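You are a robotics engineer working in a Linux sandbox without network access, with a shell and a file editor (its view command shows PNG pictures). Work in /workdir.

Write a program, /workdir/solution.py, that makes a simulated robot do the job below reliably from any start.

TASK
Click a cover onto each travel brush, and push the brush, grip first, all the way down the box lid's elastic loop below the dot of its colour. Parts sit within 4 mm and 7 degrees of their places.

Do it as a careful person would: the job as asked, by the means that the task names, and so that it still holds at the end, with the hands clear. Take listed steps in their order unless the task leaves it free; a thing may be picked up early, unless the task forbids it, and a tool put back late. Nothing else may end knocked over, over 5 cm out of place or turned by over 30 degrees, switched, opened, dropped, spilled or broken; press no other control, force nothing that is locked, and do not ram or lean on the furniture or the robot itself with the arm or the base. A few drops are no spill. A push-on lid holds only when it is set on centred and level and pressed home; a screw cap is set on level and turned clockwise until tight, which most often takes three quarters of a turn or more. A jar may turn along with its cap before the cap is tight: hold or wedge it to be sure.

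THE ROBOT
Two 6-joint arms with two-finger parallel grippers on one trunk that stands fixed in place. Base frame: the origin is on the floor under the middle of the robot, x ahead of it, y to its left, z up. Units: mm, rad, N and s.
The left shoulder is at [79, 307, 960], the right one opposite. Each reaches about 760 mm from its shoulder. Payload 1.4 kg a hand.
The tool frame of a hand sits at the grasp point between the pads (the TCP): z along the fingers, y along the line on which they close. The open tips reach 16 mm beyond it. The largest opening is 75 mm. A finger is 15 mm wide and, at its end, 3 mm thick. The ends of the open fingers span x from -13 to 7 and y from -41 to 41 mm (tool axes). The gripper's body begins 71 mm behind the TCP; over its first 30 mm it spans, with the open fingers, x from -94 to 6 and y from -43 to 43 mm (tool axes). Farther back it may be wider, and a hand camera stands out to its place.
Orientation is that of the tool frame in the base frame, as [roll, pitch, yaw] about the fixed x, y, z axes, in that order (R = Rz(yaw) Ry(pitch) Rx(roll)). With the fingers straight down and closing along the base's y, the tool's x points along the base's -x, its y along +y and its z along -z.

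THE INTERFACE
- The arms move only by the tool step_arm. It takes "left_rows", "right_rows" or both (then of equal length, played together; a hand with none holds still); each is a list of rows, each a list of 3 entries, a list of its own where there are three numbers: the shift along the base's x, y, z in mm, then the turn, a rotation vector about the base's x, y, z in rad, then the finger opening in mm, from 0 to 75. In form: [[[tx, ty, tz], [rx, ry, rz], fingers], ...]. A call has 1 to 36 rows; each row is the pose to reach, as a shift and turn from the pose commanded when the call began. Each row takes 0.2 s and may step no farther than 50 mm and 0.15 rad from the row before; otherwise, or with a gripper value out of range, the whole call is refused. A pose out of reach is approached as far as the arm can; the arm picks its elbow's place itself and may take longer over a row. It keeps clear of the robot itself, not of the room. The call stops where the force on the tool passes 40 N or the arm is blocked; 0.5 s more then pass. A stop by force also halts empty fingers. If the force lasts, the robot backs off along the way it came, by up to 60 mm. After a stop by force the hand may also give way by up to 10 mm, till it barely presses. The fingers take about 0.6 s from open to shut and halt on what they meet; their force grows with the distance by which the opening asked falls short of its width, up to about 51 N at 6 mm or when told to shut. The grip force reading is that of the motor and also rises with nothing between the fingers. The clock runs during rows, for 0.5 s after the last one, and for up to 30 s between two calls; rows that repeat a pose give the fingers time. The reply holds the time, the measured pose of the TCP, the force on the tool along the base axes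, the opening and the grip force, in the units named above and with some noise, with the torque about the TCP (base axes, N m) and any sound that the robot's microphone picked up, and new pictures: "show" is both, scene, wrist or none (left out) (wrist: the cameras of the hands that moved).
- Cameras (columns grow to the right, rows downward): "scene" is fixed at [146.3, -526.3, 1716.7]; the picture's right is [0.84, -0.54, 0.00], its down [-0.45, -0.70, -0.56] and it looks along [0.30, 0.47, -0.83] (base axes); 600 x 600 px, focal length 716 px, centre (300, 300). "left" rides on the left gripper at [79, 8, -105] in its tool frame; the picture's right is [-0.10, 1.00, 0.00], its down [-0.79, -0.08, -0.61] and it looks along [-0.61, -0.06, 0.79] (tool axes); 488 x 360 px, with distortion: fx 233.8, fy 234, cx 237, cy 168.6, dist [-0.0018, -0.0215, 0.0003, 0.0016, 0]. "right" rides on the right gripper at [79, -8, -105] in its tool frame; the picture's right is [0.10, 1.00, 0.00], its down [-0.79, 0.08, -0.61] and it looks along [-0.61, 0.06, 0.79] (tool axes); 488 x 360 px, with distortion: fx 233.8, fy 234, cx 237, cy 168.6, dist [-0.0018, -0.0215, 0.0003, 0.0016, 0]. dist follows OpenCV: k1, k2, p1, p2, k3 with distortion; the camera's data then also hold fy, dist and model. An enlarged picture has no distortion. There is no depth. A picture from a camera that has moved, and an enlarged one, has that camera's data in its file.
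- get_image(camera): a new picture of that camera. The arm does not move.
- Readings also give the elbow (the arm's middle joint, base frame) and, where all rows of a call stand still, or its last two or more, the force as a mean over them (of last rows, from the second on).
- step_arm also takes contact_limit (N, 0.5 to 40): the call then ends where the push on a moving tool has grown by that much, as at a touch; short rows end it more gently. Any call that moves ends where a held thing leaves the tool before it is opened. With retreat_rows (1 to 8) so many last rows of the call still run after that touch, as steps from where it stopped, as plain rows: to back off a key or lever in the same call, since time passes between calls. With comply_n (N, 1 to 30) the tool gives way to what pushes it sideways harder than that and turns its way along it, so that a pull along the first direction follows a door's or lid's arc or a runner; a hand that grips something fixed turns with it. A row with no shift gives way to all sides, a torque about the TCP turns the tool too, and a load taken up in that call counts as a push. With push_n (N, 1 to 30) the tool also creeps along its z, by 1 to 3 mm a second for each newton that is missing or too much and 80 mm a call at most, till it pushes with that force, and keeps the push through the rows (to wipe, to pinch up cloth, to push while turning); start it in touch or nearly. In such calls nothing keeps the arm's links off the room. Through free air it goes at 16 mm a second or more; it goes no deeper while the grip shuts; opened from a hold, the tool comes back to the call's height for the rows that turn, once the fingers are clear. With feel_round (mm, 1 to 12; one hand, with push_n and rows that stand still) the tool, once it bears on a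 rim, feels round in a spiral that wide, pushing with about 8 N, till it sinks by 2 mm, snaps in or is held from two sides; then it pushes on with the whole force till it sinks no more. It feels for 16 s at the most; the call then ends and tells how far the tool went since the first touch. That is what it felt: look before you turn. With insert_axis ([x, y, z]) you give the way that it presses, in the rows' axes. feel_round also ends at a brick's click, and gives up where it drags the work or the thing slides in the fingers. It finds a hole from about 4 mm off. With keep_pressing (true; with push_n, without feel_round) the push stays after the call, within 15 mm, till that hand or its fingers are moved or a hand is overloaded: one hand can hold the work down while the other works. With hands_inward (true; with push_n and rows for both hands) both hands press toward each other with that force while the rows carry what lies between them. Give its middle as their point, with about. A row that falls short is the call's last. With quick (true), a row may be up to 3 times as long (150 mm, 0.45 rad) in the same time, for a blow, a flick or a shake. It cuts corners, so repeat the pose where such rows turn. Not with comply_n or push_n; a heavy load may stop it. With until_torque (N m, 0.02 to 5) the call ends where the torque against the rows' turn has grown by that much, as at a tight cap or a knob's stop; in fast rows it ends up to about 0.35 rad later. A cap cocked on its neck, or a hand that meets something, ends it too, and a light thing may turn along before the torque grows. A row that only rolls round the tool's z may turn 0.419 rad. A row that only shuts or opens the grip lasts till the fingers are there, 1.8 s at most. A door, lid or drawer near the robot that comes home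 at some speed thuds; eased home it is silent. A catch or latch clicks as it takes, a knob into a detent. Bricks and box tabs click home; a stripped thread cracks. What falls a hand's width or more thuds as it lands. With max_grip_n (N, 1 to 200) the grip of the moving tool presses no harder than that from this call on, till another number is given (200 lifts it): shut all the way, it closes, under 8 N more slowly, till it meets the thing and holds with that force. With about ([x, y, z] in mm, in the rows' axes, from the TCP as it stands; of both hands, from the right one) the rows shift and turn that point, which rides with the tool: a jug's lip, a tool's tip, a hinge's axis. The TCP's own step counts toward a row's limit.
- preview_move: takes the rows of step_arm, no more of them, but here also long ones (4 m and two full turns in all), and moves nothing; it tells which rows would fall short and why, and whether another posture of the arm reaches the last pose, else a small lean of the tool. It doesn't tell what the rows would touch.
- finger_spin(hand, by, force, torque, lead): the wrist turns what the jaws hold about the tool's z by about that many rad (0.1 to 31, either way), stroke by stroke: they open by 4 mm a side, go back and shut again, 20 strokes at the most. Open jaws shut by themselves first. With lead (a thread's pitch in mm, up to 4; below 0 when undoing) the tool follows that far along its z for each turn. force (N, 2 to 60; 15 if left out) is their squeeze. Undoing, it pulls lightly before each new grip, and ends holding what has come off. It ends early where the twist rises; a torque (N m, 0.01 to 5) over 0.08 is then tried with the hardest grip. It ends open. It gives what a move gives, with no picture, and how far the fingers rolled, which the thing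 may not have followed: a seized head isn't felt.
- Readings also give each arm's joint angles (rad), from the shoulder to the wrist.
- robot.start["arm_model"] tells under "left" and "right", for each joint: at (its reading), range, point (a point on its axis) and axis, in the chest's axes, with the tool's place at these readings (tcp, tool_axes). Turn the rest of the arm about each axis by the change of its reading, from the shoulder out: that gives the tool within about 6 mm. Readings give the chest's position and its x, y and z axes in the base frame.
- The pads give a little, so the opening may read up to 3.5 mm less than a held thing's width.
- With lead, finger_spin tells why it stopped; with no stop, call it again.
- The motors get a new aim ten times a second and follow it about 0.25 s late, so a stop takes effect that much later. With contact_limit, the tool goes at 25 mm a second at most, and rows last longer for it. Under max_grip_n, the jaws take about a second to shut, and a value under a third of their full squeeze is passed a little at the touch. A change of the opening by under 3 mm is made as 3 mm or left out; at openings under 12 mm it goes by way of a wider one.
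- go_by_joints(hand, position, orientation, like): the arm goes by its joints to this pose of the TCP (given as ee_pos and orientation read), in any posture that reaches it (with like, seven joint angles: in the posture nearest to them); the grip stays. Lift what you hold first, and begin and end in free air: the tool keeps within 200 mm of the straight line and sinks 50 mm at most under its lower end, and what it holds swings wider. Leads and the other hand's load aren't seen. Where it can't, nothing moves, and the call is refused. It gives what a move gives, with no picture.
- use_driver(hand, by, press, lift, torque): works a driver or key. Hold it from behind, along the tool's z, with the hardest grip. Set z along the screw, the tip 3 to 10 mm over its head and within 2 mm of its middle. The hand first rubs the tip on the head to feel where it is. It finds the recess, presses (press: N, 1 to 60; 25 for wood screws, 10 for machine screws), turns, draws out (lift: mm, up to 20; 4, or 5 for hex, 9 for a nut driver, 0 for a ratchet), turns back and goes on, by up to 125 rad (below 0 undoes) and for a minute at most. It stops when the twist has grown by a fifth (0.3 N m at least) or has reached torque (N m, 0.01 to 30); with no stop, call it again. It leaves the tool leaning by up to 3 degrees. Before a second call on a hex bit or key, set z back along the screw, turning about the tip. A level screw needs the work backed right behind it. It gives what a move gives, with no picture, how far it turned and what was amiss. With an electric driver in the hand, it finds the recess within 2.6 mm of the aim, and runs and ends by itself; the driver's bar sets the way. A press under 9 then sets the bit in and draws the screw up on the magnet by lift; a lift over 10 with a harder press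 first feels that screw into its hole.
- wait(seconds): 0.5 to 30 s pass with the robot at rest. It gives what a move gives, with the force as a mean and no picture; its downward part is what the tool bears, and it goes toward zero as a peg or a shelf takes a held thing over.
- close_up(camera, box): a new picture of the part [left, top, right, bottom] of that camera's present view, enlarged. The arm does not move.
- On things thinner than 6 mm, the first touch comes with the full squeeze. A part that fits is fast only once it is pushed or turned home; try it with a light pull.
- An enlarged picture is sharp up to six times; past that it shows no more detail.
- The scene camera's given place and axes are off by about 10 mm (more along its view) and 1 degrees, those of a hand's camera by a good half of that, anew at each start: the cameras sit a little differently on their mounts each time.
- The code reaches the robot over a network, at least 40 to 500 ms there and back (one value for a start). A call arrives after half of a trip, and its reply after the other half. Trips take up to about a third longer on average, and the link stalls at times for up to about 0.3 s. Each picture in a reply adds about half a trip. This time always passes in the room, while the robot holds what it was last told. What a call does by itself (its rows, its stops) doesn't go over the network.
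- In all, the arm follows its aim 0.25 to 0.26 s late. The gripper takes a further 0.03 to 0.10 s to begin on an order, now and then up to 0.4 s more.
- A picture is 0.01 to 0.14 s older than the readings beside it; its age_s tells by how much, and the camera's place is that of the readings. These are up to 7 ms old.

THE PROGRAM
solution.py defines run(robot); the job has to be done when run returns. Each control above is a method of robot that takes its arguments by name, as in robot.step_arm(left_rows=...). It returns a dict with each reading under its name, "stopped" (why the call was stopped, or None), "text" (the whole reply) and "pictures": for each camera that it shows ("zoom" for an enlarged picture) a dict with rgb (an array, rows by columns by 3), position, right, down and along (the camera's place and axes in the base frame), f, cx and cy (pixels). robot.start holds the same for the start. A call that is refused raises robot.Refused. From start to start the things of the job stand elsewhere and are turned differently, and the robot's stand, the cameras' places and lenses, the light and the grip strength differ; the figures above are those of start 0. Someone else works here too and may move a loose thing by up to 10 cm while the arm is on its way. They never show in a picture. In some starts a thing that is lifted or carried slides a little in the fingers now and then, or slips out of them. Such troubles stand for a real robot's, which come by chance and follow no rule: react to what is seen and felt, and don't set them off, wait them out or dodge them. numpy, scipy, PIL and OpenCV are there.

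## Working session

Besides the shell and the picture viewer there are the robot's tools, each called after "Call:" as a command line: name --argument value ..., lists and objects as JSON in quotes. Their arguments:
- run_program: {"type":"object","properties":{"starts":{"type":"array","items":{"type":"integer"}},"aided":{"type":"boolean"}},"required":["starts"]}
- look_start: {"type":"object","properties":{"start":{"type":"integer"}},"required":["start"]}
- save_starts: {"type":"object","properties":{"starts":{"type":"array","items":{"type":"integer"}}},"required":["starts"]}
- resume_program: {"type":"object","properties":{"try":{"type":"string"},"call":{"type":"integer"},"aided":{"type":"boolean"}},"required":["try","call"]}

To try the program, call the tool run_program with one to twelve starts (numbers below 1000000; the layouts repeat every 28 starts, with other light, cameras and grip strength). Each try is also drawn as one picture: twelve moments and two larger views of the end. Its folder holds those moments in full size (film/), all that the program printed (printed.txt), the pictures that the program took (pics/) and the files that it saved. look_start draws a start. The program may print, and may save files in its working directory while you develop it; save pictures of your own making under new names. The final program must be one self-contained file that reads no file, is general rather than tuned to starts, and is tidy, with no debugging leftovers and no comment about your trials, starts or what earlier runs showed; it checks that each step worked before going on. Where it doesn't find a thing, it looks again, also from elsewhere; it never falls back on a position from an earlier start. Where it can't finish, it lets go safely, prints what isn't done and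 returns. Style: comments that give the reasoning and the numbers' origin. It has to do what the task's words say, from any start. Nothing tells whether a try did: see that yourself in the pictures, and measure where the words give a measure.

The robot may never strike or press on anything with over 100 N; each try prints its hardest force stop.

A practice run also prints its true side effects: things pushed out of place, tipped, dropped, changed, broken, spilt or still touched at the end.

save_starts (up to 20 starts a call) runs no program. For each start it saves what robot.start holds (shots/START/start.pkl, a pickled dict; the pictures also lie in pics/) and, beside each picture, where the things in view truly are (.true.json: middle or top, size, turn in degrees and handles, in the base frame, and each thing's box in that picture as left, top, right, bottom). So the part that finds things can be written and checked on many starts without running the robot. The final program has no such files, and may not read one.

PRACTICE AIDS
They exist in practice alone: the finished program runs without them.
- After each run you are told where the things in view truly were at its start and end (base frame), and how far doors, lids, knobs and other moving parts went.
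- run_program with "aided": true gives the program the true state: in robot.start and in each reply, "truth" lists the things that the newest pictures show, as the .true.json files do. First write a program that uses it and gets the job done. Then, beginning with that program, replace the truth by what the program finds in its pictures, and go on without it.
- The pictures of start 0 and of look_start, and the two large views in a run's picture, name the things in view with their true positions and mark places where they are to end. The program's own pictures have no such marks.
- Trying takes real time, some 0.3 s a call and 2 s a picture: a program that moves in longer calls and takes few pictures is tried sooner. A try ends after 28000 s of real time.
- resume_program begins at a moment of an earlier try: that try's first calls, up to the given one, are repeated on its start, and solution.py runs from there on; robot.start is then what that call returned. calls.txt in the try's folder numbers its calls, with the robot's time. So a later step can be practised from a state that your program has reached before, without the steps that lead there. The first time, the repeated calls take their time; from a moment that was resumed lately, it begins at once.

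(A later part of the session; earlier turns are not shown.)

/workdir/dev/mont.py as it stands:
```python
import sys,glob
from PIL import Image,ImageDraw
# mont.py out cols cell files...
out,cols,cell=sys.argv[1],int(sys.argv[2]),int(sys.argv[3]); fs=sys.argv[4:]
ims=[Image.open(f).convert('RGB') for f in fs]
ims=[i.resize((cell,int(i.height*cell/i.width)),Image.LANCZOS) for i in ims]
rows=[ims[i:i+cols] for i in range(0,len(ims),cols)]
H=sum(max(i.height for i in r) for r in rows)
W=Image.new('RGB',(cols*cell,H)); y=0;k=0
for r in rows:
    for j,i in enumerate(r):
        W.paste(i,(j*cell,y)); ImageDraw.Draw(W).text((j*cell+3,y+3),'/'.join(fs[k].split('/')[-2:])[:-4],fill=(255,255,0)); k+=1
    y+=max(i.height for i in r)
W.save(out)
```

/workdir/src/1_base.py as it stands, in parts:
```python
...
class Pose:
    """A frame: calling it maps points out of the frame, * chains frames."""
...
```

```bash
cd /workdir; sed -n '/press 8/,$p' runs/012_start0/log.txt | grep -v "TRUE brass travel cover \[4[78][0-9].0, -[34]" | grep -v "peg block" | cut -c1-200
```

```text
    press 8 c58 [466.58  47.19 858.32] F [ 1.  -0.4  5.1] T [-0.03 -0.01  0.  ] gap 10.8 grip 51.1 lead [ 1. 42. 30. 33.  0. -1.]
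   TEXT 59 heard: snap
    press 14 c59 [466.84  46.73 855.28] F [ 1.9 -0.4 13.2] T [-0.03 -0.04  0.02] gap 10.8 grip 50.8 lead [ 1. 81. 51. 69.  2. -0.]
clock: 92.6
left_ee_pos: [472.5, 28.6, 862.8]
left_orientation: [3.135, 0.393, 2.529]
left_contact_force: [1.9, -0.4, 13.2]
left_mean force: [1.67, -1.03, 12.71]
left_wrist_torque: [-0.03, -0.04, 0.02]
left_finger_gap: 10.8
left_gripper_force: 50.8
left_joint angles: [0.583, 0.731, 0.0, 1.297, 0.719, 1.567, -0.028]
left_elbow: [223.9, 192.0, 1156.0]
right_ee_pos: [298.1, -253.1, 1007.8]
right_orientation: [3.128, 0.138, 3.115]
right_contact_force: [3.7, 0.9, 1.7]
right_mean force: [3.9, 1.52, 1.91]
right_wrist_torque: [0.06, -0.02, 0.06]
right_finger_gap: 33.8
right_gripper_force: 0.0
right_joint angles: [0.168, -0.07, 0.0, 1.768, 1.306, 1.583, 0.192]
right_elbow: [62.1, -300.1, 1223.0]
left joints allow a turn about the tool's z of: [2.094, -2.094]
chest position: [-0.4, 0.2, 960.1]
chest axes: [[1.0, 0.0, 0.0002], [0.0, 1.0, 0.0], [-0.0002, 0.0, 1.0]]
heard: snap dict_keys(['stopped', 'text', 'clock', 'left_ee_pos', 'left_orientation', 'left_contact_force', 'left_mean force', 'left_wrist_torque', 'left_finger_gap', 'left_gripper_force', 'left_joint
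    unloaded c60 [468.6   46.26 859.59] F [-3.7  2.   0.7] T [-0.05 -0.06 -0.01] gap 10.8 grip 50.2 lead [-0. -2. -7.  6. -3. -2.]
    lift 3 c61 [468.63  46.43 862.21] F [-1.4  0.3 -2. ] T [ 0.   -0.11  0.03] gap 10.8 grip 51.5 lead [  1. -23. -21.  24. -10.  -8.]
    lift 12 c62 [468.91  46.47 868.25] F [-0.7 -0.3 -3.5] T [ 0.   -0.09  0.08] gap 10.8 grip 51.0 lead [  4. -36. -20.  26. -10.  -8.]
    lift 28 c63 [467.72  46.8  882.32] F [ 0.   0.2 -3.3] T [-0.02 -0.14  0.01] gap 10.8 grip 50.8 lead [  7. -46.  -9.  11.  -7.  -1.]
   [021 c66] held score 0.76 n 130 at [309.62 -53.2  943.68] sd [1.37 1.76 0.98] in hand [0.08 0.03 5.74] alpha 17.9 side 0.0 sd deg 0.91
   [022 c68] rod score 0.75 n 119 at [307.26 -52.78 944.75] sd [0.78 1.34 1.48] vs left [-0.42 -0.68  0.87  0.01  0.02 -0.03]
   [023 c70] rod score 0.77 n 124 at [304.54 -56.97 940.71] sd [0.52 0.93 1.02] vs left [-2.95 -4.89 -3.22  0.01  0.03 -0.03]
0.259642599898817
   [024 c77] rod score 0.74 n 122 at [304.74 -57.6  940.71] sd [0.46 0.82 0.84] vs left [-2.68 -5.42 -3.36  0.01  0.03 -0.03]
0.41992796123150944
   [025 c79] rod score 0.72 n 113 at [307.84 -53.81 945.33] sd [1.42 1.99 2.16] vs left [ 0.55 -1.62  1.16  0.01  0.03 -0.03]
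    gripped c82 [327.26 -26.46 984.76] F [ 0.5 -1.5  0. ] T [0.09 0.02 0.09] gap 10.8 grip 51.1 lead [-4.  7.  2. 16.  5.  1.]
    L c82 [ 351.5    14.52 1012.78] F [ 4.8 -1.7  1.6] T [ 0.06 -0.07  0.03] gap 10.8 grip 50.9 lead [ -8. -36.  20. -30. -25.  13.]
    alone c83 [327.26 -26.46 984.76] F [-1.1 -1.8 -0.2] T [ 0.02 -0.02  0.07] gap 10.8 grip 50.8 lead [-4.  7.  2. 16.  5.  1.]
   [029 c87] held score 0.65 n 84 at [303.82 -58.42 941.9 ] sd [0.47 0.87 0.75] in hand [ 0.23 -0.07  7.64] alpha 92.7 side -0.1 sd deg 1.05
      TRUE green travel brush [329.0, -31.0, 972.0] tilt 49 yaw -61.0 [935.0, 1010.0] 
      TRUE brass travel cover [346.0, -9.0, 996.0] tilt 49 yaw -45.0 [964.0, 1027.0] 
      TRUE green brush loop [582.0, -157.0, 795.0] tilt None yaw None None -0.0
[[325.64 -28.63 972.57]
 [342.    -6.29 995.57]]
   [030 c90] lid score 0.86 n 162 at [ 547.99 -133.07  779.31] sd [0.56 0.44 0.51]
      miss [ 0.03 -1.94  0.24] [-0.07 -0.04 -0.56]
   [031 c92] lid score 0.81 n 130 at [ 549.   -130.36  779.82] sd [0.26 0.57 0.3 ]
      miss [ 0.89 -0.05  0.89] [-0.05 -0.01 -0.02]
   [032 c93] held score 0.66 n 79 at [ 583.58 -144.98  825.01] sd [0.96 0.22 0.9 ] in hand [-0.42  0.06  7.3 ] alpha 91.8 side -0.0 sd deg 1.14
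   [033 c100] lid score 0.81 n 118 at [ 547.6  -128.89  779.54] sd [0.23 0.64 0.28]
      miss [-0.95  1.12  0.85] [ 0.02  0.04 -0.07]
    above c110 [ 637.34 -145.28  848.99] F [-2.6 -0.7  0. ] T [-0.03 -0.08 -0.03] gap 10.8 grip 50.7 lead [ -3.   1. -15.  13. -17.  -1.]
        butt [55.44  0.08 -0.1 ] dir [0.06 0.15] tips [-6.86 -6.49]
    n -3 c113 [ 639.28 -145.05  847.38] F [-2.4 -0.7  0.4] T [-0.02 -0.05 -0.06] gap 10.8 grip 51.4 lead [ -3.  -1.  -3.  11. -15.  -6.]
        butt [56.19  0.39 -2.98] dir [-0.02  0.6 ] tips [-9.33 -8.88]
    n -5 c117 [ 638.22 -145.37  843.3 ] F [3.1 0.8 0.7] T [ 0.02  0.02 -0.02] gap 10.8 grip 50.6 lead [ -5.   5.  12. -14.  -7. -10.]
        butt [52.91 -0.13 -5.16] dir [0.16 0.03] tips [-12.02 -11.68]
    n -6.5 c121 [ 640.88 -145.41  844.88] F [2.7 2.1 0.6] T [-0.01  0.04 -0.01] gap 10.8 grip 51.1 lead [-10.   1.   0.  -6.  -7.  -2.]
        butt [56.09  0.13 -6.06] dir [-0.16  0.71] tips [-12.31 -11.83]
      TRUE green travel brush [638.0, -157.0, 834.0] tilt 55 yaw -112.0 [800.0, 869.0] 
      TRUE green brush loop [582.0, -157.0, 795.0] tilt None yaw None None -0.0
    u 48 c125 [ 637.64 -145.51  841.7 ] F [9.5 3.6 0.6] T [-0.04  0.07 -0.04] gap 10.8 grip 50.8 lead [ -2. -34.  24. -19. -11.   4.]
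        butt [51.57  0.06 -6.54] dir [-0.12  0.43] tips [-13.04 -12.61]
    u 43 c126 [ 631.39 -144.8   837.76] F [8.9 2.2 0.7] T [-0.02  0.1   0.02] gap 10.8 grip 51.2 lead [  2. -25.   2.  -6.  -5.  11.]
        butt [44.21  0.71 -6.23] dir [0.07 0.44] tips [-12.73 -12.3 ]
    u 38 c127 [ 628.24 -145.7   835.81] F [8.3 2.4 0. ] T [-0.07  0.16  0.04] gap 10.8 grip 51.5 lead [  4. -26.   7.  -8.   2.  17.]
        butt [40.5  -0.14 -6.15] dir [0.07 0.56] tips [-12.54 -12.09]
      TRUE walnut sketch box [440.0, -140.0, 760.0] tilt 0 yaw -90.0 [740.0, 780.0] 
      TRUE green travel brush [626.0, -160.0, 824.0] tilt 55 yaw -112.0 [790.0, 859.0] 
      TRUE walnut box lid [647.0, -140.0, 832.0] tilt None yaw None None 145.0
      TRUE green brush loop [582.0, -157.0, 795.0] tilt None yaw None None -0.0
    u 33 c130 [ 625.04 -145.    833.64] F [7.9 2.5 0.9] T [-0.03  0.14  0.04] gap 10.8 grip 50.8 lead [  6. -26.  10.  -6.   5.  13.]
        butt [36.68  0.96 -6.29] dir [-0.25  0.73] tips [-12.52 -12.04]
    u 26 c131 [ 620.61 -143.95  830.8 ] F [ 3.7  0.8 -0.1] T [0.05 0.03 0.05] gap 10.8 grip 50.9 lead [  7. -26.  12.  -2.  10.   8.]
        butt [31.49  2.35 -6.46] dir [-0.48  1.08] tips [-12.37 -11.82]
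    u 18 c132 [ 612.22 -143.99  824.79] F [8.1 1.6 0.2] T [0.01 0.12 0.04] gap 10.8 grip 51.0 lead [  6. -25.   7.  -4.  15.  -1.]
        butt [21.12  2.16 -6.28] dir [-0.16  0.75] tips [-12.49 -12.01]
      TRUE walnut sketch box [440.0, -140.0, 760.0] tilt 0 yaw -90.0 [740.0, 780.0] 
      TRUE green travel brush [611.0, -158.0, 813.0] tilt 55 yaw -112.0 [779.0, 848.0] 
      TRUE walnut box lid [647.0, -140.0, 832.0] tilt None yaw None None 145.0
      TRUE green brush loop [582.0, -157.0, 795.0] tilt None yaw None None 0.0
    u 10 c135 [ 609.83 -144.08  823.85] F [7.4 0.8 1.5] T [0.06 0.11 0.07] gap 10.8 grip 51.1 lead [  8. -27.  22.  -4.  16.   6.]
        butt [18.71  2.22 -6.32] dir [-0.25  1.38] tips [-11.97 -11.36]
    u 5 c136 [ 603.89 -144.04  818.92] F [7.4 1.4 0.4] T [0.04 0.14 0.09] gap 10.8 grip 51.0 lead [  8. -27.  16.  -3.  17.  12.]
        butt [10.97  2.23 -6.65] dir [-0.12  1.05] tips [-12.6  -12.05]
    u 0 c137 [ 601.72 -144.22  818.17] F [7.3 0.8 0. ] T [0.03 0.15 0.09] gap 10.8 grip 50.8 lead [  9. -24.  16.   4.  17.  13.]
        butt [ 8.84  2.34 -6.55] dir [-0.35  1.57] tips [-12.02 -11.38]
      TRUE walnut sketch box [440.0, -140.0, 760.0] tilt 0 yaw -90.0 [740.0, 780.0] 
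      TRUE green travel brush [601.0, -158.0, 807.0] tilt 54 yaw -112.0 [772.0, 842.0] 
      TRUE green brush loop [582.0, -157.0, 795.0] tilt None yaw None None 0.2
      TRUE walnut box lid [647.0, -140.0, 832.0] tilt None yaw None None 145.0
   [039 c143] lid score 0.88 n 202 at [ 547.94 -128.05  779.28] sd [0.25 0.25 0.19]
      miss [-0.84  2.31  1.21] [ 0.12 -0.14  0.22]
      TRUE walnut sketch box [440.0, -140.0, 760.0] tilt 0 yaw -90.0 [740.0, 780.0] 
      TRUE green travel brush [601.0, -158.0, 806.0] tilt 55 yaw -112.0 [772.0, 841.0] 
      TRUE brass travel cover [630.0, -158.0, 827.0] tilt 55 yaw -97.0 [798.0, 856.0] 
      TRUE green brush loop [582.0, -157.0, 795.0] tilt None yaw None None 0.1
      TRUE walnut box lid [647.0, -140.0, 832.0] tilt None yaw None None 145.0
```

```bash
cd /workdir
python3 dev/mont.py /tmp/m.png 4 400 runs/012_start0/0{21,22,23,25,26,27,29,33,34,35,37,39}*.jpg
```

```text
(no output)
```

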